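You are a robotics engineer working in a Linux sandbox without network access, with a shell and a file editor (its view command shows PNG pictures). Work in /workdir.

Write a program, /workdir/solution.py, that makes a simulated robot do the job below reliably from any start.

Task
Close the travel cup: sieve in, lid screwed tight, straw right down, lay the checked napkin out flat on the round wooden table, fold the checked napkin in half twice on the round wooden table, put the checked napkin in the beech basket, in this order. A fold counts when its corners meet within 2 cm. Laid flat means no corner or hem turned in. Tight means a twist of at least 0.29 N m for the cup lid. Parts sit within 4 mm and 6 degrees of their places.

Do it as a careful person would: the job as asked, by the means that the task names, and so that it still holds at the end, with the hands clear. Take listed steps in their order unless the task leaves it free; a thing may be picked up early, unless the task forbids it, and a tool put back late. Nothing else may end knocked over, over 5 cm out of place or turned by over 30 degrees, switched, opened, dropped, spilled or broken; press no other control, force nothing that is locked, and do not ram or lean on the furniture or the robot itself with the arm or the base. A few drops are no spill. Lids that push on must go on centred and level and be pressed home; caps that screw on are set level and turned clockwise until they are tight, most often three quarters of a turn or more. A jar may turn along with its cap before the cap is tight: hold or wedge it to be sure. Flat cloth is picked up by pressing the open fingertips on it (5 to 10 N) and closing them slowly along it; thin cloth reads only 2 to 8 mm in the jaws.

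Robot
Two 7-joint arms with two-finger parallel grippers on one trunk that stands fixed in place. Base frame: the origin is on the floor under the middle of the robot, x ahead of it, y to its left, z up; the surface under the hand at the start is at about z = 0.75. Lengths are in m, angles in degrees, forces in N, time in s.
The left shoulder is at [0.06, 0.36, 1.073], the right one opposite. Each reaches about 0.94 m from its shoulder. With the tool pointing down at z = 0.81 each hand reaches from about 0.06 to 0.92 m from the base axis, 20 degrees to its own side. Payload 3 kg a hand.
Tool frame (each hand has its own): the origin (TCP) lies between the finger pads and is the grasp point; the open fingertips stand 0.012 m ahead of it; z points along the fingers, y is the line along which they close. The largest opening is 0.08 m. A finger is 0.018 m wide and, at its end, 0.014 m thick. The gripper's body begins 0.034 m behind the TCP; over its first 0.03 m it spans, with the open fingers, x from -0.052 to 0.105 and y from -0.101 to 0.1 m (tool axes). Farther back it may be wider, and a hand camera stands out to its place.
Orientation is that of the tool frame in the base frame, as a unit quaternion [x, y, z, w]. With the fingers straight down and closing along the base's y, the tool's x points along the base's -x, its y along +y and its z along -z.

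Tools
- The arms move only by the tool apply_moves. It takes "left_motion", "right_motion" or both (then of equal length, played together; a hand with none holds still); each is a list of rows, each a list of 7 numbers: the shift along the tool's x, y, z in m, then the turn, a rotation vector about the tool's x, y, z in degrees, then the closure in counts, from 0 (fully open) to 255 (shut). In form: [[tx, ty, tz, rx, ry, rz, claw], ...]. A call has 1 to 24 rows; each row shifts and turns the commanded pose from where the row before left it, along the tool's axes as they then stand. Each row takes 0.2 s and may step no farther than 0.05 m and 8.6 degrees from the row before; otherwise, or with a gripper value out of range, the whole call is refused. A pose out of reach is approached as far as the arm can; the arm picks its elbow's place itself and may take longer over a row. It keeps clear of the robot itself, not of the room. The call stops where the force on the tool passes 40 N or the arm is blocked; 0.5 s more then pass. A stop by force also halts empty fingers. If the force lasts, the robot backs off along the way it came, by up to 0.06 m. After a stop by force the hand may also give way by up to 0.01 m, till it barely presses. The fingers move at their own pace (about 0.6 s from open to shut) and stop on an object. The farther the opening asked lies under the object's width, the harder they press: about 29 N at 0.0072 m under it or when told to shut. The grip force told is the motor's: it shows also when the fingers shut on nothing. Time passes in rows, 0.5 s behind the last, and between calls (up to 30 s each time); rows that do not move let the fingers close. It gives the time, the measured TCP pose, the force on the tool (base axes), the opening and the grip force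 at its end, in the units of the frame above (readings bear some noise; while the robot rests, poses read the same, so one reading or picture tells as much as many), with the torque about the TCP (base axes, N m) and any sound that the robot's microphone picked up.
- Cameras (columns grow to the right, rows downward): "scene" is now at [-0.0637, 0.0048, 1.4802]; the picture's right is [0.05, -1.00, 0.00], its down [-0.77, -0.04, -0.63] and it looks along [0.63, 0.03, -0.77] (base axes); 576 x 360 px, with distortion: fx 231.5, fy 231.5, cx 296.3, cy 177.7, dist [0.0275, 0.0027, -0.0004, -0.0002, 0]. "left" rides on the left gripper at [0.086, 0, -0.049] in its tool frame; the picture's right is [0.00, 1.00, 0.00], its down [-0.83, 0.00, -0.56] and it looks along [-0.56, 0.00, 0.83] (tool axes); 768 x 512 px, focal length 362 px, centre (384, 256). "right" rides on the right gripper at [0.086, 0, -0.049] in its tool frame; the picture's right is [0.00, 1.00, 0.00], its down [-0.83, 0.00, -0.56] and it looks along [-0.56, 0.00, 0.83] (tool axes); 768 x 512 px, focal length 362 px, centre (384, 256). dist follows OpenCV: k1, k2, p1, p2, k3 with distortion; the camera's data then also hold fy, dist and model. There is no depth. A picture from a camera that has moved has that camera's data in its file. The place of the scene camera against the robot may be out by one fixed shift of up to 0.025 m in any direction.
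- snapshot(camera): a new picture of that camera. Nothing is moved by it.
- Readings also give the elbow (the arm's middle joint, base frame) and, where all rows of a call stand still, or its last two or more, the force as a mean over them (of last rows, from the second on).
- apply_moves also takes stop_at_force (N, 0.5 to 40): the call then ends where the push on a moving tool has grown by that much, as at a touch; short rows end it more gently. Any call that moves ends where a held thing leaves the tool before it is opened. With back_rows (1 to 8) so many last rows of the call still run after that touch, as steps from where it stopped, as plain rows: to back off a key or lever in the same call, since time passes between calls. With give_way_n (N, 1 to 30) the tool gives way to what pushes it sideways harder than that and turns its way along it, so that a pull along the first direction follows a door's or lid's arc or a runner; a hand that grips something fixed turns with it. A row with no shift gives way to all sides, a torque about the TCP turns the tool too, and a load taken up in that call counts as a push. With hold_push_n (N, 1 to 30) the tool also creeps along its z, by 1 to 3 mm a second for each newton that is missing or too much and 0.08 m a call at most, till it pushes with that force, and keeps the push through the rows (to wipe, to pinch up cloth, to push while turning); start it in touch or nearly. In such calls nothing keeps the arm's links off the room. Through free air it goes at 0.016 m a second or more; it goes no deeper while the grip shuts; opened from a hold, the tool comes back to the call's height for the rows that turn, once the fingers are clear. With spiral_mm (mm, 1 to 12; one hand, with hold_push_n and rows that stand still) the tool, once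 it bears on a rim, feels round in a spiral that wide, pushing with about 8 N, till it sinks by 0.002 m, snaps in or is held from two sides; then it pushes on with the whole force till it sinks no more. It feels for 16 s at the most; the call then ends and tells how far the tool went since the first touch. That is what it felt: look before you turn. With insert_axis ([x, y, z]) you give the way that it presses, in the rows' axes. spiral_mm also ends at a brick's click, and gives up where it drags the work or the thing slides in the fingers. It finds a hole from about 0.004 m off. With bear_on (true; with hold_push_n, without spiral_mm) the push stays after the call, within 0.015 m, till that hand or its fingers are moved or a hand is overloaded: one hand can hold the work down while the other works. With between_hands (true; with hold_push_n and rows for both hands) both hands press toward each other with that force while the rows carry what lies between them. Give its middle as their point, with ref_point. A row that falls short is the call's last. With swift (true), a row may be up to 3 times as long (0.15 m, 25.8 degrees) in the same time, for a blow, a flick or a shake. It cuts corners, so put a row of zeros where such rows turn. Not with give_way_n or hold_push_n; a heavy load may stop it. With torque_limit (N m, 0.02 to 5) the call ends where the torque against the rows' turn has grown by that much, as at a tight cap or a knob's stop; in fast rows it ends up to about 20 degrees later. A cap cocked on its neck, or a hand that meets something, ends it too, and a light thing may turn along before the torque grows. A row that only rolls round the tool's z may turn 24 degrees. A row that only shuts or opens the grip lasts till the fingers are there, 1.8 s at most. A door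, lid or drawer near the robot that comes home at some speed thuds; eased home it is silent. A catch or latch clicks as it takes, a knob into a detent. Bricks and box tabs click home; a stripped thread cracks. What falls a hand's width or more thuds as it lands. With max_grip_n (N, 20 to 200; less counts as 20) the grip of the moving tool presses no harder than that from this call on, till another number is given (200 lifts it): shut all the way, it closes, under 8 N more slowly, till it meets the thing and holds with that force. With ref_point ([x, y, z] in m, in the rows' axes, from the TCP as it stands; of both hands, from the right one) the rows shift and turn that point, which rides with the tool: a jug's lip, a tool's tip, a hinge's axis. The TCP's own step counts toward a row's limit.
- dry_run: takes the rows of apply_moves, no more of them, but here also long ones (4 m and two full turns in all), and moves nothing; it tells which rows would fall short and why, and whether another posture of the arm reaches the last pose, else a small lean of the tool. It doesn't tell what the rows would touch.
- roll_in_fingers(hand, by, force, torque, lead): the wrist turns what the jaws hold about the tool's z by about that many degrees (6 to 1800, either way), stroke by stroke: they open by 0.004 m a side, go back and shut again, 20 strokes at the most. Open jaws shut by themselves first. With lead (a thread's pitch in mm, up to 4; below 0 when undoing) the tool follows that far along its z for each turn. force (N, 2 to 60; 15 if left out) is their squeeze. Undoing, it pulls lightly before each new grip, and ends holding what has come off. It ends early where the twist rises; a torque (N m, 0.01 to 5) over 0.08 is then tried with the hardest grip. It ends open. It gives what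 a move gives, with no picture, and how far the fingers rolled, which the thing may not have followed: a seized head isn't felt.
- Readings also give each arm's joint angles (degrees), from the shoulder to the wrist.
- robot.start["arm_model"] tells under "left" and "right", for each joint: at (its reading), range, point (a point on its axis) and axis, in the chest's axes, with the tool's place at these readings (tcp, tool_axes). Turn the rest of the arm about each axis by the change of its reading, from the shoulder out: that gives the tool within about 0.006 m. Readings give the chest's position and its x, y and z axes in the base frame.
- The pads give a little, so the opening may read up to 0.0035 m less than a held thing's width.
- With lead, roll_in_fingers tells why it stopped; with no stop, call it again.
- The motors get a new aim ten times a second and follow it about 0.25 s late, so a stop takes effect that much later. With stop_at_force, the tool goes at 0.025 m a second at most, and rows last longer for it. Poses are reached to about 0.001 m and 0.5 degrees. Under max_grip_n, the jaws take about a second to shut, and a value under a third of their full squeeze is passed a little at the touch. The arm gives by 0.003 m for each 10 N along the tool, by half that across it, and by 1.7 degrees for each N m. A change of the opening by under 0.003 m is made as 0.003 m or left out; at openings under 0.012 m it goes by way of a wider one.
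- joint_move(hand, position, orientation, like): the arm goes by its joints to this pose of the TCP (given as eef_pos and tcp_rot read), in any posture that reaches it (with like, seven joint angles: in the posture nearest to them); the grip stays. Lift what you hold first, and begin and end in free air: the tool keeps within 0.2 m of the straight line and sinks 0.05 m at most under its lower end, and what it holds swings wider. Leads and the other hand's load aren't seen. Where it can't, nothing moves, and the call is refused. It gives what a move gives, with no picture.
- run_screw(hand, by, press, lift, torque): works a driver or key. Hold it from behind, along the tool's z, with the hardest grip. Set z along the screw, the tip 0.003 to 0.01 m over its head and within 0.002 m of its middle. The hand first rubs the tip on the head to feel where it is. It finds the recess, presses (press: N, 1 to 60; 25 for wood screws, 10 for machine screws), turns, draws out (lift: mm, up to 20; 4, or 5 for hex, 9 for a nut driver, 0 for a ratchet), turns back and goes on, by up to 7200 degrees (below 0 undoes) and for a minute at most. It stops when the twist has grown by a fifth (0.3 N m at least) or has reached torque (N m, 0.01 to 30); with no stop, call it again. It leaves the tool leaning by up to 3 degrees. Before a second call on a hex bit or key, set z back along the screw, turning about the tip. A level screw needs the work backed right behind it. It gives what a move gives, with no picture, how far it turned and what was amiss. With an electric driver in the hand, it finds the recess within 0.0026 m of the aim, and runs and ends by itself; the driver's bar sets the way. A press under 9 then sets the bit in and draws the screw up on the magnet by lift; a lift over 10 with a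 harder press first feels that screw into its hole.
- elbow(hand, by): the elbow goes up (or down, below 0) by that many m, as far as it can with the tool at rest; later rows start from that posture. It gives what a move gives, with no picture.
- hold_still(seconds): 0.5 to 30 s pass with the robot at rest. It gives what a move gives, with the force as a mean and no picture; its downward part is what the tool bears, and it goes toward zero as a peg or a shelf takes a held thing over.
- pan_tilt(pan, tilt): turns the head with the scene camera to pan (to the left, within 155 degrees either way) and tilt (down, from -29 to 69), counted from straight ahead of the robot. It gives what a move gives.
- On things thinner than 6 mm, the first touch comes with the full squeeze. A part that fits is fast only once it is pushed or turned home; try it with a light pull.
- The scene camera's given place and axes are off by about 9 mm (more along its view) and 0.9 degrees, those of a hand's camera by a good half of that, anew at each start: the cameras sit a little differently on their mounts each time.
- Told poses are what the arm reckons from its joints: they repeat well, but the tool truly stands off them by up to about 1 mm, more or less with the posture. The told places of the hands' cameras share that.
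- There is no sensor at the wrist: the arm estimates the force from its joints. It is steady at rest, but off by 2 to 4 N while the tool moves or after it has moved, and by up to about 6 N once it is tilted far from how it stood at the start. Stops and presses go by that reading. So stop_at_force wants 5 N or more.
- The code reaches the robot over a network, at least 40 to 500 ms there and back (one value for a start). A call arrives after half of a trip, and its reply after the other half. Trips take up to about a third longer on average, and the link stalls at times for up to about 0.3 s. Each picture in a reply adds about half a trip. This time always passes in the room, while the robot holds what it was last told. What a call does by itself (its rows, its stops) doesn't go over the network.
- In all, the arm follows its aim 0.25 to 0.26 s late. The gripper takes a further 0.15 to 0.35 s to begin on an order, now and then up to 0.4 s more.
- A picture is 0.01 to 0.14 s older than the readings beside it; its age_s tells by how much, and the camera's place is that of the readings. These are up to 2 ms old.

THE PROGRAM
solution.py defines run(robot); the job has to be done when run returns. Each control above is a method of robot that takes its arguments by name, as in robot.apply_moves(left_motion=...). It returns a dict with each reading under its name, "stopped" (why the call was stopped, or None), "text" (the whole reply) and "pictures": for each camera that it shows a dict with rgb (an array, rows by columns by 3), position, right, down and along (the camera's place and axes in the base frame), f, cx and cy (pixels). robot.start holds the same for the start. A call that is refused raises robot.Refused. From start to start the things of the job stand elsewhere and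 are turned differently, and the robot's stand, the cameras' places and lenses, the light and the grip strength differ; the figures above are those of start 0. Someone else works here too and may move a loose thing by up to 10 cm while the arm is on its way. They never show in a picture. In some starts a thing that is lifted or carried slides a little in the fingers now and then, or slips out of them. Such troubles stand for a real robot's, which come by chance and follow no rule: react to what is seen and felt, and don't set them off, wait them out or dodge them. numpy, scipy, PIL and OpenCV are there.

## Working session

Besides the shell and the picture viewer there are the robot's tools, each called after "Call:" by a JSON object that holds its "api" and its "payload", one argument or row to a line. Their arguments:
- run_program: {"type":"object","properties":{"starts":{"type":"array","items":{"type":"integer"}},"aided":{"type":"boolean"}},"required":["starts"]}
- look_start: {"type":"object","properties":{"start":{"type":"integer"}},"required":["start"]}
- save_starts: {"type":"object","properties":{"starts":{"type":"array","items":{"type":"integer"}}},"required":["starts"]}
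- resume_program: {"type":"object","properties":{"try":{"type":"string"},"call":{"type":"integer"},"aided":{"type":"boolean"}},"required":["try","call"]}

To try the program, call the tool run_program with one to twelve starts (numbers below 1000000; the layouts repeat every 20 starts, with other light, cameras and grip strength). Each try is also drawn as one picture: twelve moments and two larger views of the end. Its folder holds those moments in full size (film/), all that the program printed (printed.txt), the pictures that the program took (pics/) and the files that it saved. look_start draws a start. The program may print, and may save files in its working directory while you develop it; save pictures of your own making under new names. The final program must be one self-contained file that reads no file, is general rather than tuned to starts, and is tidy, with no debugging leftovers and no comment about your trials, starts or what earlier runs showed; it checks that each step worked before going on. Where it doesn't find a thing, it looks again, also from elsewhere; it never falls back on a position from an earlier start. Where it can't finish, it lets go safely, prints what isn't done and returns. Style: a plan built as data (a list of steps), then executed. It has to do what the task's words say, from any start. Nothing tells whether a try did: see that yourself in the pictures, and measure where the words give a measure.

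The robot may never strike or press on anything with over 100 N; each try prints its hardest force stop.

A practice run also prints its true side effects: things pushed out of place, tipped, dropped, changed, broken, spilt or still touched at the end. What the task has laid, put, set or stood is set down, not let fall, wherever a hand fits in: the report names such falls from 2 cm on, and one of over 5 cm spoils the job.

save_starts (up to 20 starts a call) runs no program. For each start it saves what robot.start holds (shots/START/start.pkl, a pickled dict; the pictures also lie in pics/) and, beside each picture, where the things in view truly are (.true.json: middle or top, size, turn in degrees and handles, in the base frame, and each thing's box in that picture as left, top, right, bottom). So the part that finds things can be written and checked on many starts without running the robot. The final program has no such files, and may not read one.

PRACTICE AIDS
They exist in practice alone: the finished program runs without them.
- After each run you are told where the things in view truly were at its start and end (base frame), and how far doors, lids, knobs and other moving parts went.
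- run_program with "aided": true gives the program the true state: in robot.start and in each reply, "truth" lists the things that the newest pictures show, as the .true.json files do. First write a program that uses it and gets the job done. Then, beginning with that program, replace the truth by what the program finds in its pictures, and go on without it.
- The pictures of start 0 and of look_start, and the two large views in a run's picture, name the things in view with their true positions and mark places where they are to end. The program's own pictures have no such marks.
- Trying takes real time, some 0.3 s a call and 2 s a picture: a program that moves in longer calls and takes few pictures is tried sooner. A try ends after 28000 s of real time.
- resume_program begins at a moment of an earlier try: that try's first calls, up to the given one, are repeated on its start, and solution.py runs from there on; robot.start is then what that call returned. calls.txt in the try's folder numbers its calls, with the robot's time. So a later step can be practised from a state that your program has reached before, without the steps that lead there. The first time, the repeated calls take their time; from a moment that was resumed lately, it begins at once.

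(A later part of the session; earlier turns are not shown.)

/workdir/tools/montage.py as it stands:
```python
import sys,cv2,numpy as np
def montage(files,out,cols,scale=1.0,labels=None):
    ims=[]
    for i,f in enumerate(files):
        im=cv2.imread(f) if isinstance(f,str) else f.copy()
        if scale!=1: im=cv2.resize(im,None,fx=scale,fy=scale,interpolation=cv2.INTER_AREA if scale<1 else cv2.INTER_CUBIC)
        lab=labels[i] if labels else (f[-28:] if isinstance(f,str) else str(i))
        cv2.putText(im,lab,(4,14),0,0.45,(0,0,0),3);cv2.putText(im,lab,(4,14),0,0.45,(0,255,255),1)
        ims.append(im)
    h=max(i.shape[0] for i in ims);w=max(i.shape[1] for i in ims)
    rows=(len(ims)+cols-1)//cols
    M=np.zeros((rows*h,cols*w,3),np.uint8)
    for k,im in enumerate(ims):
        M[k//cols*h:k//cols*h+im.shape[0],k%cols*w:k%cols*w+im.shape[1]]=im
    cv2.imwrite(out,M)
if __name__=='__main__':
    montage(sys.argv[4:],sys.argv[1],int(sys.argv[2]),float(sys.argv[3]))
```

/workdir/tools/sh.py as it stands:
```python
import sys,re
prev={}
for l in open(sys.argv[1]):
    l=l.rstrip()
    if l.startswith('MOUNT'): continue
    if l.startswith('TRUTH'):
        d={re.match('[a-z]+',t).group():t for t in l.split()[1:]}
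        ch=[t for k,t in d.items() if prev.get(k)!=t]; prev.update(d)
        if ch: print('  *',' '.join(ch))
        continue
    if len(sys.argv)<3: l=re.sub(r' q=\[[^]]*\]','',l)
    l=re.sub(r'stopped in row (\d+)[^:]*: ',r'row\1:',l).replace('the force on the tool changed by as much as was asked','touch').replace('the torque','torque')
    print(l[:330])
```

Call:
{"api": "run_program", "payload": {
  "starts": [0,2,3,6,8,14,5,15,1,4,10,9],
  "aided": true
}}

```text
start 0: the program ran to its end; ended at 67 s after 43 calls; force stops 0; side effects: none; picture: runs/012_start0/film.png
truly, at the start (base frame, m): travel cup middle [0.611, -0.141, 0.814], turned -90.0 degrees; pip sieve middle [0.708, -0.143, 0.773], turned -90.0 degrees; drinking straw middle [0.711, -0.056, 0.849], turned -90.0 degrees; cup lid middle [0.611, -0.054, 0.774], turned -90.0 degrees; checked napkin middle [0.548, -0.379, 0.767], its own corners [[0.65, -0.32, 0.752], [0.642, -0.41, 0.751], [0.563, -0.534, 0.751], [0.457, -0.339, 0.752]], 32% lying open; round wooden table top [0.833, -0.381, 0.75], turned -90.0 degrees; beech basket inside top [0.651, -0.656, 0.755], turned -90.0 degrees; cup tray middle [0.656, -0.101, 0.772], turned -90.0 degrees
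truly, at the end (base frame, m): travel cup middle [0.611, -0.141, 0.814], turned -90.0 degrees; pip sieve middle [0.708, -0.143, 0.773], turned -90.0 degrees; drinking straw middle [0.711, -0.056, 0.849], turned -90.0 degrees; cup lid middle [0.611, -0.054, 0.774], turned -90.0 degrees; checked napkin middle [0.547, -0.332, 0.756], its own corners [[0.662, -0.214, 0.753], [0.702, -0.426, 0.751], [0.465, -0.49, 0.751], [0.502, -0.26, 0.751]], 63% lying open; round wooden table top [0.833, -0.381, 0.75], turned -90.0 degrees; beech basket inside top [0.651, -0.656, 0.755], turned -90.0 degrees; cup tray middle [0.656, -0.101, 0.772], turned -90.0 degrees; beech basket middle [0.651, -0.656, 0.77], turned -90.0 degrees
slid [[434,-472],[459,-186]] 75 -63; miss l; half 0.1418 True; FLAT 0.63 0.745 [[662,-214],[702,-426],[465,-490],[502,-260]];

start 2: the program ran to its end; ended at 66 s after 40 calls; force stops 0; side effects: none; picture: runs/012_start2/film.png
truly, at the start (base frame, m): travel cup middle [0.611, -0.141, 0.814], turned -90.0 degrees; pip sieve middle [0.708, -0.143, 0.773], turned -90.0 degrees; drinking straw middle [0.711, -0.056, 0.849], turned -90.0 degrees; cup lid middle [0.611, -0.054, 0.774], turned -90.0 degrees; checked napkin middle [0.548, -0.379, 0.767], its own corners [[0.65, -0.32, 0.752], [0.642, -0.41, 0.751], [0.563, -0.534, 0.751], [0.457, -0.339, 0.752]], 32% lying open; round wooden table top [0.833, -0.381, 0.75], turned -90.0 degrees; beech basket inside top [0.651, -0.656, 0.755], turned -90.0 degrees; cup tray middle [0.656, -0.101, 0.772], turned -90.0 degrees
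truly, at the end (base frame, m): travel cup middle [0.611, -0.141, 0.814], turned -90.0 degrees; pip sieve middle [0.708, -0.143, 0.773], turned -90.0 degrees; drinking straw middle [0.711, -0.056, 0.849], turned -90.0 degrees; cup lid middle [0.611, -0.054, 0.774], turned -90.0 degrees; checked napkin middle [0.545, -0.331, 0.754], its own corners [[0.652, -0.269, 0.757], [0.722, -0.45, 0.751], [0.417, -0.515, 0.751], [0.543, -0.265, 0.751]], 72% lying open; round wooden table top [0.833, -0.381, 0.75], turned -90.0 degrees; beech basket inside top [0.651, -0.656, 0.755], turned -90.0 degrees; cup tray middle [0.656, -0.101, 0.772], turned -90.0 degrees; beech basket middle [0.651, -0.656, 0.77], turned -90.0 degrees
slid [[442,-484],[460,-189]] 67 -64; miss l; half 0.1426 True; FLAT 0.72 0.745 [[652,-269],[722,-450],[417,-515],[543,-265]];

start 3: the program ran to its end; ended at 67 s after 39 calls; force stops 0; side effects: picnic napkin is still touched; picture: runs/012_start3/film.png
truly, at the start (base frame, m): travel cup middle [0.611, -0.141, 0.814], turned -90.0 degrees; pip sieve middle [0.708, -0.143, 0.773], turned -90.0 degrees; drinking straw middle [0.711, -0.056, 0.849], turned -90.0 degrees; cup lid middle [0.611, -0.054, 0.774], turned -90.0 degrees; checked napkin middle [0.548, -0.379, 0.767], its own corners [[0.65, -0.32, 0.752], [0.642, -0.41, 0.751], [0.563, -0.534, 0.751], [0.457, -0.339, 0.752]], 32% lying open; round wooden table top [0.833, -0.381, 0.75], turned -90.0 degrees; beech basket inside top [0.651, -0.656, 0.755], turned -90.0 degrees; cup tray middle [0.656, -0.101, 0.772], turned -90.0 degrees
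truly, at the end (base frame, m): cup lid middle [0.611, -0.054, 0.774], turned -90.0 degrees; checked napkin middle [0.523, -0.297, 0.762], its own corners [[0.642, -0.302, 0.778], [0.644, -0.385, 0.751], [0.428, -0.469, 0.751], [0.423, -0.193, 0.751]], 44% lying open; cup tray middle [0.656, -0.101, 0.772], turned -90.0 degrees; beech basket middle [0.651, -0.656, 0.77], turned -90.0 degrees
slid [[434,-472],[456,-189]] 73 -59; miss l; miss r; miss r; miss r; gave up;

start 6: the program ran to its end; ended at 96 s after 51 calls; force stops 0; side effects: none; picture: runs/012_start6/film.png
truly, at the start (base frame, m): travel cup middle [0.611, -0.141, 0.814], turned -90.0 degrees; pip sieve middle [0.708, -0.143, 0.773], turned -90.0 degrees; drinking straw middle [0.711, -0.056, 0.849], turned -90.0 degrees; cup lid middle [0.611, -0.054, 0.774], turned -90.0 degrees; checked napkin middle [0.548, -0.379, 0.767], its own corners [[0.65, -0.32, 0.752], [0.642, -0.41, 0.751], [0.563, -0.534, 0.751], [0.457, -0.339, 0.752]], 32% lying open; round wooden table top [0.833, -0.381, 0.75], turned -90.0 degrees; beech basket inside top [0.651, -0.656, 0.755], turned -90.0 degrees; cup tray middle [0.656, -0.101, 0.772], turned -90.0 degrees
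truly, at the end (base frame, m): travel cup middle [0.611, -0.141, 0.814], turned -90.0 degrees; pip sieve middle [0.708, -0.143, 0.773], turned -90.0 degrees; drinking straw middle [0.711, -0.056, 0.849], turned -90.0 degrees; cup lid middle [0.611, -0.054, 0.774], turned -90.0 degrees; checked napkin middle [0.529, -0.328, 0.754], its own corners [[0.64, -0.25, 0.752], [0.717, -0.424, 0.751], [0.413, -0.526, 0.751], [0.496, -0.26, 0.751]], 70% lying open; round wooden table top [0.833, -0.381, 0.75], turned -90.0 degrees; beech basket inside top [0.651, -0.656, 0.755], turned -90.0 degrees; cup tray middle [0.656, -0.101, 0.772], turned -90.0 degrees; beech basket middle [0.651, -0.656, 0.77], turned -90.0 degrees
slid [[438,-464],[453,-186]] 70 -57; miss l; miss l; weak 0.0036 3.8; weak 0.0034 4.5; half 0.1414 True; FLAT 0.7 0.745 [[640,-250],[717,-424],[413,-526],[496,-260]];

start 8: the program ran to its end; ended at 91 s after 49 calls; force stops 0; side effects: none; picture: runs/012_start8/film.png
truly, at the start (base frame, m): travel cup middle [0.611, -0.141, 0.814], turned -90.0 degrees; pip sieve middle [0.708, -0.143, 0.773], turned -90.0 degrees; drinking straw middle [0.711, -0.056, 0.849], turned -90.0 degrees; cup lid middle [0.611, -0.054, 0.774], turned -90.0 degrees; checked napkin middle [0.548, -0.379, 0.767], its own corners [[0.65, -0.32, 0.752], [0.642, -0.41, 0.751], [0.563, -0.534, 0.751], [0.457, -0.339, 0.752]], 32% lying open; round wooden table top [0.833, -0.381, 0.75], turned -90.0 degrees; beech basket inside top [0.651, -0.656, 0.755], turned -90.0 degrees; cup tray middle [0.656, -0.101, 0.772], turned -90.0 degrees
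truly, at the end (base frame, m): travel cup middle [0.611, -0.141, 0.814], turned -90.0 degrees; pip sieve middle [0.708, -0.143, 0.773], turned -90.0 degrees; drinking straw middle [0.711, -0.056, 0.849], turned -90.0 degrees; cup lid middle [0.611, -0.054, 0.774], turned -90.0 degrees; checked napkin middle [0.52, -0.335, 0.754], its own corners [[0.617, -0.25, 0.751], [0.709, -0.429, 0.751], [0.408, -0.541, 0.751], [0.495, -0.229, 0.751]], 69% lying open; round wooden table top [0.833, -0.381, 0.75], turned -90.0 degrees; beech basket inside top [0.651, -0.656, 0.755], turned -90.0 degrees; cup tray middle [0.656, -0.101, 0.772], turned -90.0 degrees; beech basket middle [0.651, -0.656, 0.77], turned -90.0 degrees
slid [[437,-486],[467,-187]] 70 -74; miss l; miss l; half 0.1563 False; FLAT 0.69 0.745 [[617,-250],[709,-429],[408,-541],[495,-229]];

start 14: the program ran to its end; ended at 60 s after 33 calls; force stops 0; side effects: picnic napkin is still touched; picture: runs/012_start14/film.png
truly, at the start (base frame, m): travel cup middle [0.611, -0.141, 0.814], turned -90.0 degrees; pip sieve middle [0.708, -0.143, 0.773], turned -90.0 degrees; drinking straw middle [0.711, -0.056, 0.849], turned -90.0 degrees; cup lid middle [0.611, -0.054, 0.774], turned -90.0 degrees; checked napkin middle [0.548, -0.379, 0.767], its own corners [[0.65, -0.32, 0.752], [0.642, -0.41, 0.751], [0.563, -0.534, 0.751], [0.457, -0.339, 0.752]], 32% lying open; round wooden table top [0.833, -0.381, 0.75], turned -90.0 degrees; beech basket inside top [0.651, -0.656, 0.755], turned -90.0 degrees; cup tray middle [0.656, -0.101, 0.772], turned -90.0 degrees
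truly, at the end (base frame, m): cup lid middle [0.611, -0.054, 0.774], turned -90.0 degrees; checked napkin middle [0.542, -0.337, 0.765], its own corners [[0.65, -0.335, 0.751], [0.644, -0.409, 0.751], [0.461, -0.509, 0.751], [0.461, -0.226, 0.751]], 39% lying open; beech basket middle [0.651, -0.656, 0.77], turned -90.0 degrees; cup tray middle [0.656, -0.101, 0.772], turned -90.0 degrees
slid [[486,-521],[458,-211]] 92 -59; miss r; miss r; miss r; gave up;

start 5: the program ran to its end; ended at 81 s after 49 calls; force stops 0; side effects: none; picture: runs/012_start5/film.png
truly, at the start (base frame, m): travel cup middle [0.661, -0.191, 0.814], turned -90.0 degrees; pip sieve middle [0.758, -0.193, 0.773], turned -90.0 degrees; drinking straw middle [0.761, -0.106, 0.849], turned -90.0 degrees; cup lid middle [0.661, -0.104, 0.774], turned -90.0 degrees; checked napkin middle [0.598, -0.429, 0.767], its own corners [[0.7, -0.37, 0.752], [0.692, -0.46, 0.751], [0.613, -0.584, 0.751], [0.507, -0.389, 0.752]], 32% lying open; round wooden table top [0.883, -0.431, 0.75], turned -90.0 degrees; beech basket inside top [0.701, -0.706, 0.755], turned -90.0 degrees
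truly, at the end (base frame, m): travel cup middle [0.661, -0.191, 0.814], turned -90.0 degrees; pip sieve middle [0.758, -0.193, 0.773], turned -90.0 degrees; drinking straw middle [0.761, -0.106, 0.849], turned -90.0 degrees; cup lid middle [0.661, -0.104, 0.774], turned -90.0 degrees; checked napkin middle [0.54, -0.377, 0.754], its own corners [[0.643, -0.296, 0.751], [0.722, -0.476, 0.751], [0.425, -0.574, 0.751], [0.462, -0.3, 0.751]], 65% lying open; round wooden table top [0.883, -0.431, 0.75], turned -90.0 degrees; beech basket inside top [0.701, -0.706, 0.755], turned -90.0 degrees; beech basket middle [0.701, -0.706, 0.77], turned -90.0 degrees; cup tray middle [0.706, -0.151, 0.772], turned -90.0 degrees
slid [[429,-466],[454,-185]] 72 -59; miss l; miss l; half 0.1454 True; FLAT 0.65 0.705 [[593,-246],[672,-426],[375,-524],[412,-250]];

start 15: the program ran to its end; ended at 87 s after 41 calls; force stops 0; side effects: none; picture: runs/012_start15/film.png
truly, at the start (base frame, m): travel cup middle [0.711, -0.141, 0.814], turned -90.0 degrees; pip sieve middle [0.808, -0.143, 0.773], turned -90.0 degrees; drinking straw middle [0.811, -0.056, 0.849], turned -90.0 degrees; cup lid middle [0.711, -0.054, 0.774], turned -90.0 degrees; checked napkin middle [0.648, -0.379, 0.767], its own corners [[0.75, -0.32, 0.752], [0.742, -0.41, 0.751], [0.663, -0.534, 0.751], [0.557, -0.339, 0.752]], 32% lying open; round wooden table top [0.933, -0.381, 0.75], turned -90.0 degrees; beech basket inside top [0.751, -0.656, 0.755], turned -90.0 degrees; cup tray middle [0.756, -0.101, 0.772], turned -90.0 degrees; blue striped towel middle [0.505, 0.299, 0.619], its own corners [[0.395, 0.35, 0.601], [0.428, 0.234, 0.601], [0.59, 0.3, 0.638], [0.619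, 0.356, 0.603]], 25% lying open
truly, at the end (base frame, m): travel cup middle [0.711, -0.141, 0.814], turned -90.0 degrees; pip sieve middle [0.808, -0.143, 0.773], turned -90.0 degrees; drinking straw middle [0.811, -0.056, 0.849], turned -90.0 degrees; cup lid middle [0.711, -0.054, 0.774], turned -90.0 degrees; checked napkin middle [0.579, -0.329, 0.754], its own corners [[0.696, -0.239, 0.751], [0.766, -0.439, 0.751], [0.453, -0.522, 0.751], [0.553, -0.255, 0.751]], 73% lying open; round wooden table top [0.933, -0.381, 0.75], turned -90.0 degrees; beech basket inside top [0.751, -0.656, 0.755], turned -90.0 degrees; cup tray middle [0.756, -0.101, 0.772], turned -90.0 degrees; beech basket middle [0.751, -0.656, 0.77], turned -90.0 degrees
slid [[423,-459],[452,-192]] 70 -53; miss l; weak 0.0022 6.6; half 0.1419 True; FLAT 0.73 0.695 [[596,-239],[666,-439],[353,-522],[453,-255]];

start 1: the program ran to its end; ended at 51 s after 33 calls; force stops 0; side effects: picnic napkin is still touched; picture: runs/012_start1/film.png
truly, at the start (base frame, m): travel cup middle [0.661, -0.041, 0.814], turned -90.0 degrees; pip sieve middle [0.758, -0.043, 0.773], turned -90.0 degrees; drinking straw middle [0.761, 0.044, 0.849], turned -90.0 degrees; cup lid middle [0.661, 0.046, 0.774], turned -90.0 degrees; checked napkin middle [0.598, -0.279, 0.767], its own corners [[0.7, -0.22, 0.752], [0.692, -0.31, 0.751], [0.613, -0.434, 0.751], [0.507, -0.239, 0.752]], 32% lying open; round wooden table top [0.883, -0.281, 0.75], turned -90.0 degrees; beech basket inside top [0.701, -0.556, 0.755], turned -90.0 degrees; cup tray middle [0.706, -0.001, 0.772], turned -90.0 degrees
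truly, at the end (base frame, m): travel cup middle [0.661, -0.041, 0.814], turned -90.0 degrees; cup lid middle [0.661, 0.046, 0.774], turned -90.0 degrees; checked napkin middle [0.594, -0.244, 0.765], its own corners [[0.699, -0.234, 0.751], [0.693, -0.309, 0.751], [0.528, -0.42, 0.751], [0.531, -0.133, 0.751]], 38% lying open; beech basket middle [0.701, -0.556, 0.77], turned -90.0 degrees; cup tray middle [0.706, -0.001, 0.772], turned -90.0 degrees
slid [[483,-522],[467,-217]] 92 -71; miss r; miss r; miss r; gave up;

start 4: the program ran to its end; ended at 80 s after 40 calls; force stops 0; side effects: none; picture: runs/012_start4/film.png
truly, at the start (base frame, m): travel cup middle [0.611, -0.091, 0.814], turned -90.0 degrees; pip sieve middle [0.708, -0.093, 0.773], turned -90.0 degrees; drinking straw middle [0.711, -0.006, 0.849], turned -90.0 degrees; cup lid middle [0.611, -0.004, 0.774], turned -90.0 degrees; checked napkin middle [0.548, -0.329, 0.767], its own corners [[0.65, -0.27, 0.752], [0.642, -0.36, 0.751], [0.563, -0.484, 0.751], [0.457, -0.289, 0.752]], 32% lying open; round wooden table top [0.833, -0.331, 0.75], turned -90.0 degrees; beech basket inside top [0.651, -0.606, 0.755], turned -90.0 degrees
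truly, at the end (base frame, m): travel cup middle [0.611, -0.091, 0.814], turned -90.0 degrees; pip sieve middle [0.708, -0.093, 0.773], turned -90.0 degrees; drinking straw middle [0.711, -0.006, 0.849], turned -90.0 degrees; cup lid middle [0.611, -0.004, 0.774], turned -90.0 degrees; checked napkin middle [0.551, -0.274, 0.755], its own corners [[0.664, -0.156, 0.751], [0.728, -0.373, 0.751], [0.448, -0.471, 0.751], [0.502, -0.199, 0.752]], 62% lying open; round wooden table top [0.833, -0.331, 0.75], turned -90.0 degrees; beech basket inside top [0.651, -0.606, 0.755], turned -90.0 degrees; cup tray middle [0.656, -0.051, 0.772], turned -90.0 degrees; beech basket middle [0.651, -0.606, 0.77], turned -90.0 degrees
slid [[432,-468],[454,-192]] 73 -54; miss l; half 0.1484 True; FLAT 0.62 0.745 [[664,-206],[728,-423],[448,-521],[502,-249]];

start 10: the program ran to its end; ended at 55 s after 34 calls; force stops 0; side effects: picnic napkin is still touched; picture: runs/012_start10/film.png
truly, at the start (base frame, m): travel cup middle [0.511, -0.041, 0.814], turned -90.0 degrees; pip sieve middle [0.608, -0.043, 0.773], turned -90.0 degrees; drinking straw middle [0.611, 0.044, 0.849], turned -90.0 degrees; cup lid middle [0.511, 0.046, 0.774], turned -90.0 degrees; checked napkin middle [0.448, -0.279, 0.767], its own corners [[0.55, -0.22, 0.752], [0.542, -0.31, 0.751], [0.463, -0.434, 0.751], [0.357, -0.239, 0.752]], 32% lying open; round wooden table top [0.733, -0.281, 0.75], turned -90.0 degrees; beech basket inside top [0.551, -0.556, 0.755], turned -90.0 degrees; cup tray middle [0.556, -0.001, 0.772], turned -90.0 degrees
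truly, at the end (base frame, m): cup lid middle [0.511, 0.046, 0.774], turned -90.0 degrees; checked napkin middle [0.443, -0.242, 0.765], its own corners [[0.548, -0.234, 0.751], [0.545, -0.308, 0.751], [0.37, -0.416, 0.751], [0.374, -0.132, 0.751]], 39% lying open; round wooden table top [0.733, -0.281, 0.75], turned -90.0 degrees; beech basket middle [0.551, -0.556, 0.77], turned -90.0 degrees; cup tray middle [0.556, -0.001, 0.772], turned -90.0 degrees
slid [[492,-527],[459,-222]] 95 -61; weak 0.0024 5.2; miss r; miss r; miss r; gave up;

start 9: the program ran to its end; ended at 80 s after 40 calls; force stops 0; side effects: none; picture: runs/012_start9/film.png
truly, at the start (base frame, m): travel cup middle [0.661, -0.091, 0.814], turned -90.0 degrees; pip sieve middle [0.758, -0.093, 0.773], turned -90.0 degrees; drinking straw middle [0.761, -0.006, 0.849], turned -90.0 degrees; cup lid middle [0.661, -0.004, 0.774], turned -90.0 degrees; checked napkin middle [0.598, -0.329, 0.767], its own corners [[0.7, -0.27, 0.752], [0.692, -0.36, 0.751], [0.613, -0.484, 0.751], [0.507, -0.289, 0.752]], 32% lying open; round wooden table top [0.883, -0.331, 0.75], turned -90.0 degrees; beech basket inside top [0.701, -0.606, 0.755], turned -90.0 degrees
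truly, at the end (base frame, m): travel cup middle [0.661, -0.091, 0.814], turned -90.0 degrees; pip sieve middle [0.758, -0.093, 0.773], turned -90.0 degrees; drinking straw middle [0.761, -0.006, 0.849], turned -90.0 degrees; cup lid middle [0.661, -0.004, 0.774], turned -90.0 degrees; checked napkin middle [0.565, -0.275, 0.754], its own corners [[0.664, -0.188, 0.751], [0.765, -0.36, 0.751], [0.459, -0.479, 0.751], [0.48, -0.165, 0.751]], 69% lying open; round wooden table top [0.883, -0.331, 0.75], turned -90.0 degrees; beech basket inside top [0.701, -0.606, 0.755], turned -90.0 degrees; cup tray middle [0.706, -0.051, 0.772], turned -90.0 degrees; beech basket middle [0.701, -0.606, 0.77], turned -90.0 degrees
slid [[432,-466],[454,-190]] 72 -56; miss l; half 0.1453 True; FLAT 0.69 0.745 [[614,-238],[715,-410],[409,-529],[430,-215]];
```

```bash
cd /workdir; ls runs/012_start0/pics/*.png; python3 tools/montage.py tmp/m.png 4 0.58 $(ls runs/012_start0/pics/*.png | tail -n +4) $(ls runs/012_start4/pics/*.png | tail -n +4) $(ls runs/012_start14/pics/*.png | tail -n +4) $(ls runs/012_start3/pics/*.png | tail -n +4);  python3 tools/sh.py runs/012_start0/log.txt | cut -c1-200
```

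```text
runs/012_start0/pics/000_left.png
runs/012_start0/pics/000_right.png
runs/012_start0/pics/000_scene.png
runs/012_start0/pics/010_right.png
runs/012_start0/pics/026_left.png
runs/012_start0/pics/033_right.png
runs/012_start0/pics/041_scene.png
runs/012_start0/pics/043_left.png
runs/012_start0/pics/044_right.png
runs/012_start0/pics/053_right.png
t=3.0 l [0.3997,0.0504,1.0003] az=90 e=[-0.3,0.4,0.3][0.0,0.3,0.2] F=[0.6,1.7,0.6] T=0.03 w=0.08 g=0.0
t=3.0 r [0.4593,-0.3493,0.9496] az=195 e=[-0.7,0.7,-0.4][-0.1,-0.3,-0.0] F=[0.4,-0.7,1.5] T=0.07 w=0.08 g=0.2
t=4.7 r [0.4642,-0.3661,0.7847] az=195 e=[-0.0,-0.1,-0.3][0.1,-0.1,-0.0] F=[0.4,-0.2,0.2] T=0.07 w=0.0117 g=0.0
t=5.7 r [0.464,-0.3657,0.7684] az=195 e=[-0.2,0.3,-0.6][0.1,-0.1,-0.0] F=[0.5,-0.8,-0.2] T=0.13 w=0.0117 g=0.1
t=7.0 r [0.4642,-0.3661,0.7639] az=195 e=[-0.0,-0.1,-5.1][0.1,0.0,-0.1] F=[-2.3,-0.1,5.0] T=0.13 w=0.0115 g=0.2
t=10.4 r [0.4689,-0.2163,0.764] az=220 e=[0.9,0.1,1.6][-0.3,-0.1,-0.1] F=[-0.5,-2.2,5.7] T=-0.06 w=0.012 g=0.6
t=11.3 r [0.4669,-0.2166,0.8202] az=220 e=[-1.1,-0.2,0.2][-0.1,0.0,0.0] F=[-0.6,-0.8,-1.0] T=-0.03 w=0.0117 g=0.1
t=14.3 r [0.6042,-0.3697,1.0292] az=180 e=[-0.6,0.3,-0.8][-0.2,0.1,-0.1] F=[-1.7,0.4,-1.4] T=-0.03 w=0.08 g=0.1
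NAP right [[649,-334,757],[637,-404,751],[434,-472,751],[459,-186,752]] 0.42 0.798 [[628,-246,753],[459,-186,752],[434,-472,751],[637,-404,751]]
SAY slid [[434,-472],[459,-186]] 75 -63
t=18.0 l [0.4191,-0.2003,0.9801] az=90 e=[-0.9,-0.3,0.1][-0.2,0.0,0.2] F=[1.1,1.4,-0.7] T=0.1 w=0.08 g=0.1
t=18.0 r [0.4698,-0.5497,0.9201] az=270 e=[-0.2,0.3,0.1][0.2,0.0,-0.0] F=[-0.8,1.3,1.0] T=0.08 w=0.08 g=0.0
t=19.9 l [0.4803,-0.207,0.7853] az=72 e=[-0.5,-0.4,0.3][0.1,-0.0,-0.2] F=[-0.2,1.0,0.4] T=0.13 w=0.0421 g=0.0
t=20.9 l [0.4803,-0.2065,0.7694] az=72 e=[-0.5,0.1,0.4][0.1,-0.0,-0.2] F=[-0.6,0.6,0.6] T=0.12 w=0.0421 g=0.1
t=22.2 l [0.4808,-0.2075,0.7647] az=72 e=[0.0,-0.9,-4.3][0.1,0.2,-0.3] F=[-0.8,1.5,4.6] T=0.2 w=0.0419 g=0.1
t=25.0 l [0.4811,-0.208,0.7647] az=72 e=[0.3,-1.4,1.8][0.1,0.1,-0.2] F=[0.7,0.4,5.5] T=0.18 w=0.0 g=23.5
t=25.7 l [0.4807,-0.2068,0.7757] az=72 e=[-0.1,-0.2,-2.3][-0.0,-0.2,0.0] F=[0.0,1.4,-0.6] T=0.1 w=0.0 g=22.9
SAY miss l
t=26.5 l [0.48,-0.2061,0.7905] az=72 e=[-0.7,0.7,0.5][-0.0,-0.1,-0.1] F=[0.1,-1.1,-0.6] T=0.02 w=0.0 g=22.7
t=27.8 l [0.4832,-0.2075,0.7861] az=72 e=[0.1,-0.1,1.1][0.1,0.0,-0.3] F=[0.1,0.7,1.3] T=0.02 w=0.0471 g=0.0
t=28.8 l [0.4826,-0.2072,0.77] az=72 e=[-0.5,0.2,1.0][0.1,0.1,-0.1] F=[0.4,0.6,1.7] T=0.09 w=0.0471 g=0.1
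t=30.1 l [0.4835,-0.2078,0.767] az=72 e=[0.4,-0.4,-2.0][0.1,0.1,-0.2] F=[0.6,0.8,3.6] T=0.13 w=0.0474 g=0.2
t=32.3 l [0.4833,-0.208,0.7658] az=72 e=[0.2,-0.6,0.6][0.1,0.2,0.1] F=[0.4,2.5,6.7] T=0.15 w=0.0016 g=29.4
t=33.0 l [0.4822,-0.2072,0.7769] az=72 e=[-0.9,0.2,-1.1][0.1,0.0,0.2] F=[0.7,1.2,-0.2] T=0.1 w=0.0016 g=28.6
t=34.9 r [0.4504,-0.4465,0.7849] az=300 e=[-0.5,0.7,-0.1][-0.3,-0.2,-0.1] F=[-0.9,1.2,0.3] T=0.12 w=0.0421 g=0.1
t=35.9 r [0.4504,-0.4467,0.7689] az=300 e=[-0.5,0.5,-0.1][-0.3,-0.2,-0.1] F=[-0.9,-0.9,1.1] T=0.13 w=0.0421 g=0.0
t=37.2 r [0.4504,-0.4466,0.7636] az=300 e=[-0.5,0.6,-5.4][-0.3,-0.1,-0.1] F=[-0.7,-0.7,2.6] T=0.07 w=0.0421 g=0.1
t=39.4 r [0.4506,-0.4473,0.7636] az=300 e=[-0.3,-0.1,1.8][-0.3,-0.1,-0.1] F=[-1.1,0.0,6.5] T=0.01 w=0.0016 g=28.8
t=40.1 r [0.4497,-0.4466,0.7769] az=300 e=[-1.2,0.6,-1.1][-0.3,-0.3,-0.1] F=[0.6,-0.5,-0.3] T=-0.1 w=0.0016 g=28.6
t=44.4 l [0.4789,-0.2274,1.119] az=90 e=[-1.1,-0.4,-1.0][0.0,-0.1,-0.2] F=[0.8,-1.6,-0.2] T=0.04 w=0.0016 g=28.9
t=44.4 r [0.4786,-0.5061,1.1196] az=270 e=[-1.4,0.9,-0.4][0.0,-0.2,0.0] F=[0.2,1.6,-1.0] T=-0.02 w=0.0016 g=29.2
t=45.6 l [0.4778,-0.2218,1.1199] az=90 e=[-2.2,-14.8,-0.1][0.0,-0.1,-0.2] F=[-0.6,-4.8,0.1] T=0.11 w=0.0016 g=28.8 row1:touch
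t=45.6 r [0.4801,-0.5113,1.1193] az=270 e=[0.1,15.7,-0.7][0.1,-0.2,0.1] F=[0.4,5.1,0.0] T=-0.01 w=0.0016 g=29.3 row1:touch
SAY half 0.1418 True
t=46.4 l [0.4795,-0.2245,1.1198] az=90 e=[-0.5,0.7,-0.2][0.0,0.0,-0.3] F=[-0.3,-1.3,-0.2] T=0.08 w=0.0016 g=28.6
t=46.4 r [0.4795,-0.5093,1.1201] az=270 e=[-0.5,-0.5,0.1][0.0,-0.2,0.1] F=[-0.8,3.0,0.8] T=-0.08 w=0.0016 g=28.4
t=49.1 l [0.7438,-0.2243,1.0792] az=90 e=[-1.2,0.9,-0.8][-0.3,-0.4,-0.1] F=[0.5,-1.3,0.6] T=-0.08 w=0.0016 g=29.4
t=49.1 r [0.7438,-0.5091,1.0796] az=270 e=[-1.2,-0.3,-0.4][0.0,-0.2,0.1] F=[-0.8,2.6,-0.3] T=-0.02 w=0.0016 g=29.3
t=50.3 l [0.7439,-0.2243,1.0793] az=90 e=[-1.1,0.9,-0.7][-0.3,-0.2,-0.1] F=[0.3,-1.5,0.8] T=-0.08 w=0.0016 g=28.9
t=50.3 r [0.7435,-0.5095,1.0798] az=270 e=[-1.5,-0.7,-0.2][0.0,-0.2,0.0] F=[-0.8,2.8,0.1] T=-0.03 w=0.0016 g=29.2
NAP scene [[763,-208,860],[746,-407,803],[743,-491,1044],[710,-239,975]] 0.14 1.082 [[800,-243,859],[734,-216,1011],[722,-500,1056],[752,-509,1052]]
t=55.0 l [0.4582,-0.2247,0.7802] az=90 e=[-1.8,0.5,0.2][-0.2,-0.1,0.1] F=[0.0,-2.8,0.9] T=0.11 w=0.0016 g=28.9
t=55.0 r [0.4573,-0.509,0.7812] az=270 e=[-2.7,-0.2,1.2][0.0,-0.2,0.0] F=[0.1,1.2,0.7] T=0.11 w=0.0016 g=28.9
NAP left [[662,-214,756],[700,-425,751],[463,-486,751],[501,-258,751]] 0.61 0.78 [[704,-441,755],[662,-214,756],[464,-206,750],[461,-518,755]]
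NAP right [[661,-214,756],[700,-425,751],[463,-486,751],[501,-258,751]] 0.61 0.779 [[704,-441,755],[661,-214,756],[464,-206,750],[461,-518,754]]
t=56.1 l [0.4581,-0.2247,0.769] az=90 e=[-0.1,0.0,1.0][-0.2,-0.2,0.0] F=[0.8,-3.1,0.7] T=0.15 w=0.0016 g=29.2
t=56.1 r [0.4571,-0.5094,0.767] az=270 e=[-0.2,-0.4,-1.0][0.1,-0.1,0.1] F=[0.6,3.3,1.1] T=0.03 w=0.0016 g=29.3
t=57.2 l [0.4582,-0.2254,0.7671] az=90 e=[0.0,-0.7,-0.9][-0.2,-0.0,-0.2] F=[0.6,-1.2,4.0] T=0.13 w=0.0016 g=28.8
t=57.2 r [0.4577,-0.5094,0.7641] az=270 e=[0.4,-0.4,-3.9][0.1,-0.1,0.1] F=[-1.5,4.5,3.1] T=-0.04 w=0.0016 g=29.2
t=59.6 l [0.436,-0.2239,0.7646] az=90 e=[0.8,0.8,-1.0][0.2,0.2,-0.1] F=[1.6,1.5,3.5] T=0.04 w=0.0465 g=0.5
t=59.6 r [0.4355,-0.5103,0.7639] az=270 e=[1.2,-1.3,1.3][0.2,0.1,0.1] F=[0.5,-1.3,3.1] T=0.01 w=0.0467 g=0.6
t=61.0 l [0.4354,-0.2235,0.7985] az=90 e=[0.2,1.2,-1.5][0.2,-0.2,-0.0] F=[0.6,1.7,-0.4] T=0.02 w=0.0462 g=0.1
t=61.0 r [0.4346,-0.5096,0.7998] az=270 e=[0.3,-0.6,-0.2][0.2,-0.2,0.1] F=[-1.5,-0.9,-0.8] T=-0.19 w=0.0465 g=0.0
t=62.3 l [0.4354,-0.2239,0.9381] az=90 e=[0.2,0.8,-1.9][0.1,-0.0,0.2] F=[1.6,0.6,-0.2] T=-0.09 w=0.08 g=0.2
t=62.3 r [0.4347,-0.5097,0.939] az=270 e=[0.4,-0.7,-1.0][-0.2,-0.0,-0.3] F=[0.0,0.3,0.0] T=-0.03 w=0.0796 g=0.0
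t=67.3 l [0.3595,0.0298,1.0003] az=90 e=[-0.5,-0.2,0.3][0.1,0.1,0.2] F=[0.4,1.2,-0.1] T=-0.07 w=0.08 g=0.0
t=67.3 r [0.6057,-0.3706,1.0298] az=180 e=[0.9,-0.6,-0.2][-0.5,-0.1,-0.1] F=[-1.9,-2.3,0.0] T=-0.14 w=0.0796 g=0.2
NAP right [[662,-214,753],[702,-426,751],[465,-490,751],[502,-260,751]] 0.63 0.778 [[707,-441,755],[662,-214,753],[464,-201,751],[461,-516,760]]
SAY FLAT 0.63 0.745 [[662,-214],[702,-426],[465,-490],[502,-260]]
```

View /workdir/tmp/m.png

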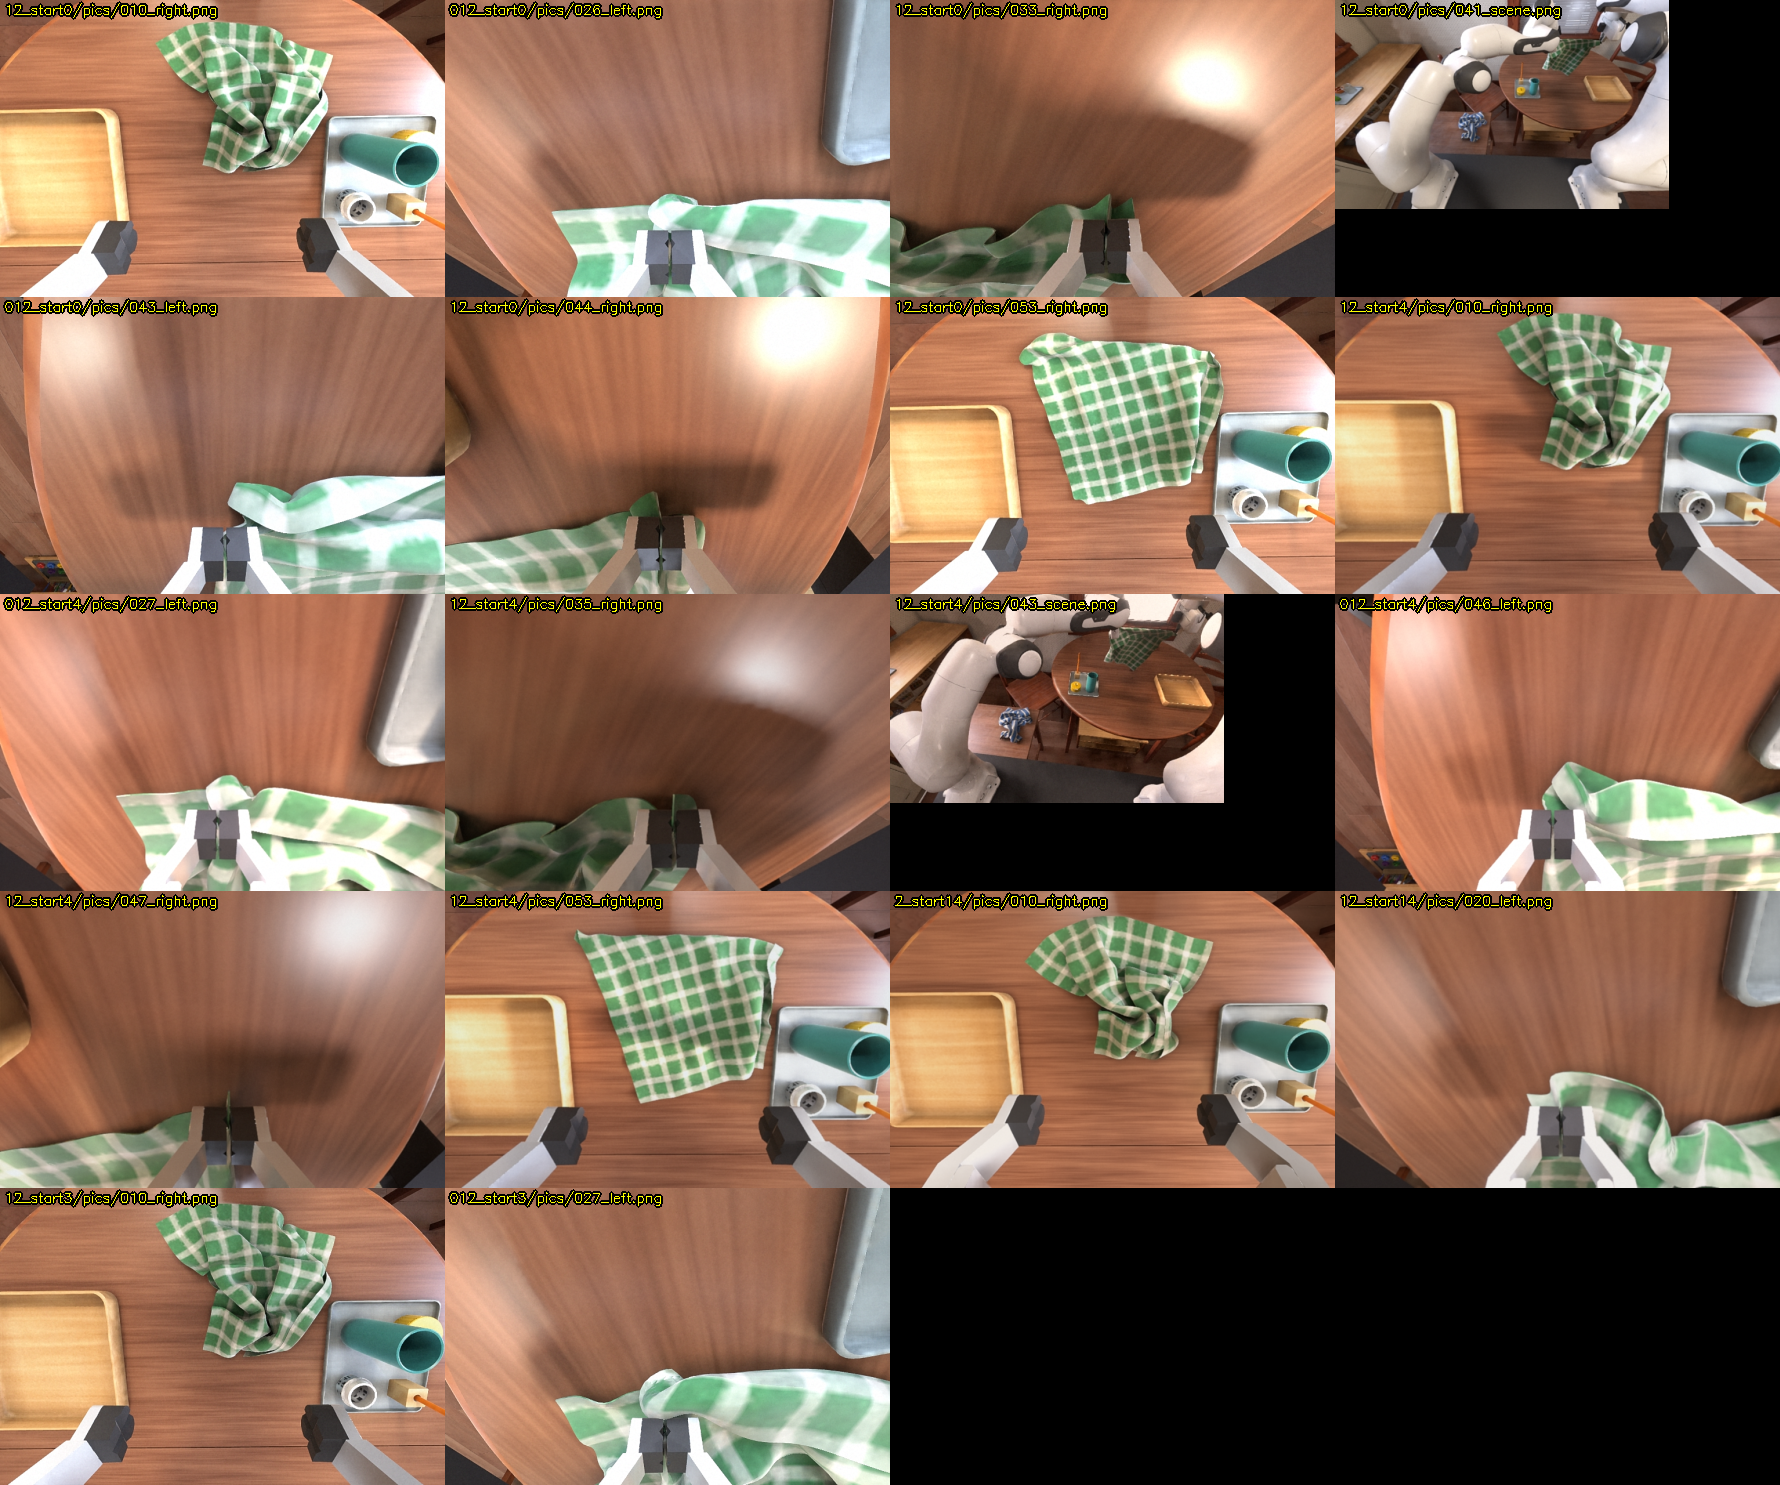

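```bash
cd /workdir; for s in 14 3 10; do echo == $s; python3 tools/sh.py runs/012_start$s/log.txt | cut -c1-170 | tail -19; done; ls runs/012_start14/film; python3 tools/montage.py tmp/m.png 2 1.0 runs/012_start14/pics/010_right.png runs/012_start3/pics/010_right.png runs/012_start14/film/*11*.png runs/012_start3/film/*11*.png
```

```text
== 14
t=38.9 r [0.4947,-0.4914,0.764] az=317 e=[-0.2,1.0,-0.3][-0.0,0.1,-0.0] F=[-0.6,-3.4,2.0] T=-0.12 w=0.0 g=21.4
t=40.0 r [0.4945,-0.4914,0.7798] az=317 e=[-0.4,1.0,1.8][-0.0,-0.0,-0.1] F=[-0.6,-1.5,1.7] T=-0.02 w=0.0 g=22.1
SAY miss r
t=41.1 r [0.4944,-0.4916,0.7903] az=317 e=[-0.1,-0.2,0.3][-0.0,0.1,-0.0] F=[-0.7,-3.3,0.2] T=0.04 w=0.0 g=21.5
t=43.0 r [0.497,-0.4908,0.7852] az=317 e=[0.4,-0.2,0.2][-0.0,-0.0,-0.1] F=[-0.7,-1.0,1.7] T=0.05 w=0.0471 g=0.1
t=44.3 r [0.4963,-0.491,0.7689] az=317 e=[-0.3,-0.4,-0.1][-0.0,-0.1,0.0] F=[0.2,-2.0,3.7] T=-0.05 w=0.0471 g=0.2
t=46.0 r [0.4964,-0.491,0.7664] az=317 e=[-0.2,-0.4,-2.6][-0.0,-0.0,-0.1] F=[1.0,-1.5,3.1] T=-0.18 w=0.0471 g=0.1
t=48.1 r [0.4962,-0.491,0.7642] az=317 e=[-0.4,-0.4,-0.4][-0.0,-0.0,-0.1] F=[-0.9,-0.4,2.0] T=-0.15 w=0.0 g=22.2
t=49.3 r [0.4968,-0.4907,0.7794] az=317 e=[0.2,-0.1,1.4][-0.0,-0.0,-0.1] F=[-1.0,-0.8,0.3] T=-0.06 w=0.0 g=21.7
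SAY miss r
t=50.4 r [0.4969,-0.491,0.7921] az=317 e=[0.3,-0.4,2.1][-0.0,-0.0,-0.1] F=[-0.7,-2.8,-0.3] T=-0.08 w=0.0 g=22.4
t=51.9 r [0.4981,-0.489,0.7853] az=317 e=[-0.2,-0.3,0.3][-0.0,0.1,-0.1] F=[-0.6,-1.8,2.2] T=-0.29 w=0.0524 g=0.1
t=53.3 r [0.4977,-0.4888,0.7688] az=317 e=[-0.6,-0.1,-0.2][-0.0,0.1,-0.1] F=[-0.4,-2.0,1.8] T=-0.14 w=0.0524 g=0.1
t=55.0 r [0.498,-0.4891,0.7647] az=317 e=[-0.3,-0.4,-4.3][-0.0,0.1,-0.0] F=[-0.3,-1.7,0.8] T=-0.12 w=0.0524 g=0.1
t=57.2 r [0.4981,-0.4887,0.7622] az=317 e=[-0.2,0.0,-0.7][-0.0,0.1,-0.0] F=[-1.1,-2.1,3.9] T=-0.08 w=0.0 g=21.2
t=58.3 r [0.4973,-0.4886,0.7793] az=317 e=[-1.0,0.1,1.3][-0.0,0.1,-0.1] F=[-0.2,-2.1,-0.1] T=-0.22 w=0.0 g=22.2
SAY miss r
t=59.4 r [0.4975,-0.4887,0.7913] az=317 e=[-0.8,0.0,1.3][-0.0,0.1,-0.0] F=[-0.1,-1.3,0.5] T=0.06 w=0.0 g=21.4
SAY gave up
== 3
t=47.2 r [0.4513,-0.4473,0.7634] az=298 e=[-0.5,0.6,-0.3][-0.2,0.1,0.1] F=[1.1,-0.7,4.6] T=-0.06 w=0.0 g=24.7
t=48.3 r [0.4508,-0.4476,0.7784] az=298 e=[-1.0,0.3,0.4][-0.2,0.1,0.1] F=[1.1,-0.1,-1.3] T=0.05 w=0.0 g=25.6
SAY miss r
t=49.3 r [0.4504,-0.4471,0.7905] az=298 e=[-1.4,0.8,0.5][-0.2,0.1,0.1] F=[1.4,-0.2,-0.9] T=-0.07 w=0.0 g=25.5
t=50.9 r [0.4535,-0.4461,0.7859] az=298 e=[-0.5,0.6,0.9][-0.3,0.2,0.1] F=[-0.3,0.5,0.4] T=0.05 w=0.0473 g=0.0
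t=52.1 r [0.4538,-0.4456,0.7702] az=298 e=[-0.2,1.1,1.2][-0.2,0.2,0.1] F=[-0.5,-0.3,0.5] T=0.05 w=0.0473 g=0.1
t=53.8 r [0.453,-0.4459,0.7641] az=298 e=[-1.0,0.8,-4.9][-0.3,0.2,0.0] F=[1.0,-0.1,1.9] T=0.02 w=0.0473 g=0.1
t=55.8 r [0.4534,-0.4458,0.7634] az=298 e=[-0.6,0.9,1.1][-0.3,0.2,0.0] F=[0.1,0.4,3.9] T=-0.03 w=0.0 g=24.7
t=57.0 r [0.453,-0.4459,0.7779] az=298 e=[-1.0,0.8,-0.1][-0.3,0.2,0.0] F=[3.0,0.4,0.0] T=-0.18 w=0.0 g=25.5
SAY miss r
t=58.0 r [0.4528,-0.4458,0.7894] az=298 e=[-1.2,0.9,-0.6][-0.3,0.2,0.0] F=[1.1,-0.3,0.1] T=-0.14 w=0.0 g=25.0
t=59.7 r [0.4556,-0.4456,0.7852] az=298 e=[-0.6,-0.1,0.2][-0.3,-0.3,0.0] F=[-0.3,-0.7,0.6] T=0.03 w=0.0521 g=0.1
t=60.9 r [0.4556,-0.445,0.7692] az=298 e=[-0.6,0.5,0.2][-0.2,-0.3,0.0] F=[1.3,-0.3,0.9] T=-0.02 w=0.0521 g=0.1
t=62.5 r [0.4548,-0.4449,0.7643] az=298 e=[-1.4,0.6,-4.7][-0.3,-0.3,0.0] F=[1.6,-1.6,-0.1] T=0.02 w=0.0521 g=0.0
t=64.5 r [0.4559,-0.445,0.7633] az=298 e=[-0.3,0.5,0.8][-0.3,-0.1,0.1] F=[-3.4,-0.2,12.3] T=-0.03 w=0.0 g=26.7
t=65.5 r [0.4558,-0.4447,0.7774] az=298 e=[-0.4,0.8,-0.6][-0.3,-0.3,0.0] F=[1.3,0.0,-0.9] T=-0.11 w=0.0 g=27.0
SAY miss r
t=66.5 r [0.4545,-0.4449,0.7893] az=298 e=[-1.7,0.6,-0.7][-0.2,-0.3,-0.1] F=[-0.7,-0.8,-0.5] T=-0.18 w=0.0 g=27.4
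SAY gave up
== 10
t=38.5 r [0.3994,-0.3977,0.7637] az=320 e=[-0.1,0.3,-0.3][-0.0,-0.0,-0.1] F=[-2.1,-1.4,2.9] T=0.0 w=0.0 g=26.2
t=39.3 r [0.3995,-0.3976,0.7802] az=320 e=[0.0,0.4,2.2][-0.0,-0.1,-0.1] F=[-0.7,0.2,-0.2] T=0.01 w=0.0 g=26.0
SAY miss r
t=40.1 r [0.3996,-0.3975,0.7906] az=320 e=[0.1,0.1,0.6][-0.0,-0.0,-0.1] F=[0.1,-0.1,0.1] T=-0.18 w=0.0 g=25.7
t=41.5 r [0.4009,-0.3963,0.7855] az=320 e=[-0.2,-0.2,0.5][-0.0,0.0,-0.0] F=[-1.3,0.7,2.9] T=-0.07 w=0.0474 g=0.1
t=42.5 r [0.4005,-0.3957,0.7687] az=320 e=[-0.6,0.4,-0.3][0.1,-0.2,-0.2] F=[-0.4,1.6,3.2] T=0.05 w=0.0474 g=0.0
t=43.9 r [0.4008,-0.3959,0.767] az=320 e=[-0.3,0.2,-2.0][-0.0,-0.0,-0.1] F=[-0.9,0.9,3.3] T=0.05 w=0.0474 g=0.1
t=45.7 r [0.4007,-0.3957,0.7651] az=320 e=[-0.4,0.4,-0.1][-0.0,-0.1,-0.2] F=[-0.6,1.4,2.5] T=0.31 w=0.0 g=25.9
t=46.5 r [0.4005,-0.3961,0.7796] az=320 e=[-0.6,-0.0,1.6][0.1,-0.0,-0.1] F=[-2.0,-0.3,0.4] T=0.1 w=0.0 g=25.1
SAY miss r
t=47.3 r [0.4012,-0.396,0.7913] az=320 e=[0.1,0.1,1.3][-0.0,-0.2,-0.2] F=[-1.0,-0.2,-1.2] T=0.1 w=0.0 g=25.9
t=48.9 r [0.402,-0.3941,0.7863] az=320 e=[-0.7,0.1,1.3][-0.0,-0.1,0.1] F=[-0.6,0.1,3.2] T=0.04 w=0.0516 g=0.0
t=49.8 r [0.4021,-0.3938,0.7706] az=320 e=[-0.6,0.4,1.6][-0.2,0.0,0.1] F=[-0.4,0.1,2.3] T=-0.05 w=0.0516 g=0.0
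t=51.2 r [0.4022,-0.3939,0.7679] az=320 e=[-0.5,0.3,-1.1][-0.2,0.0,0.1] F=[-1.3,0.3,3.2] T=0.02 w=0.0516 g=0.1
t=53.2 r [0.4021,-0.3937,0.7657] az=320 e=[-0.6,0.5,-0.4][-0.0,0.0,0.1] F=[-1.0,1.0,2.5] T=0.03 w=0.0 g=25.1
t=54.0 r [0.4023,-0.394,0.7794] az=320 e=[-0.4,0.2,1.4][-0.2,0.0,-0.0] F=[0.2,-1.1,0.4] T=0.0 w=0.0 g=24.6
SAY miss r
t=54.8 r [0.4026,-0.3936,0.7919] az=320 e=[-0.1,0.6,1.9][-0.0,0.0,0.1] F=[0.7,-0.9,0.1] T=-0.03 w=0.0 g=24.7
SAY gave up
00_0s.png
01_5s.png
02_12s.png
03_17s.png
04_24s.png
05_30s.png
06_35s.png
07_41s.png
08_48s.png
09_53s.png
10_58s.png
11_60s.png
```

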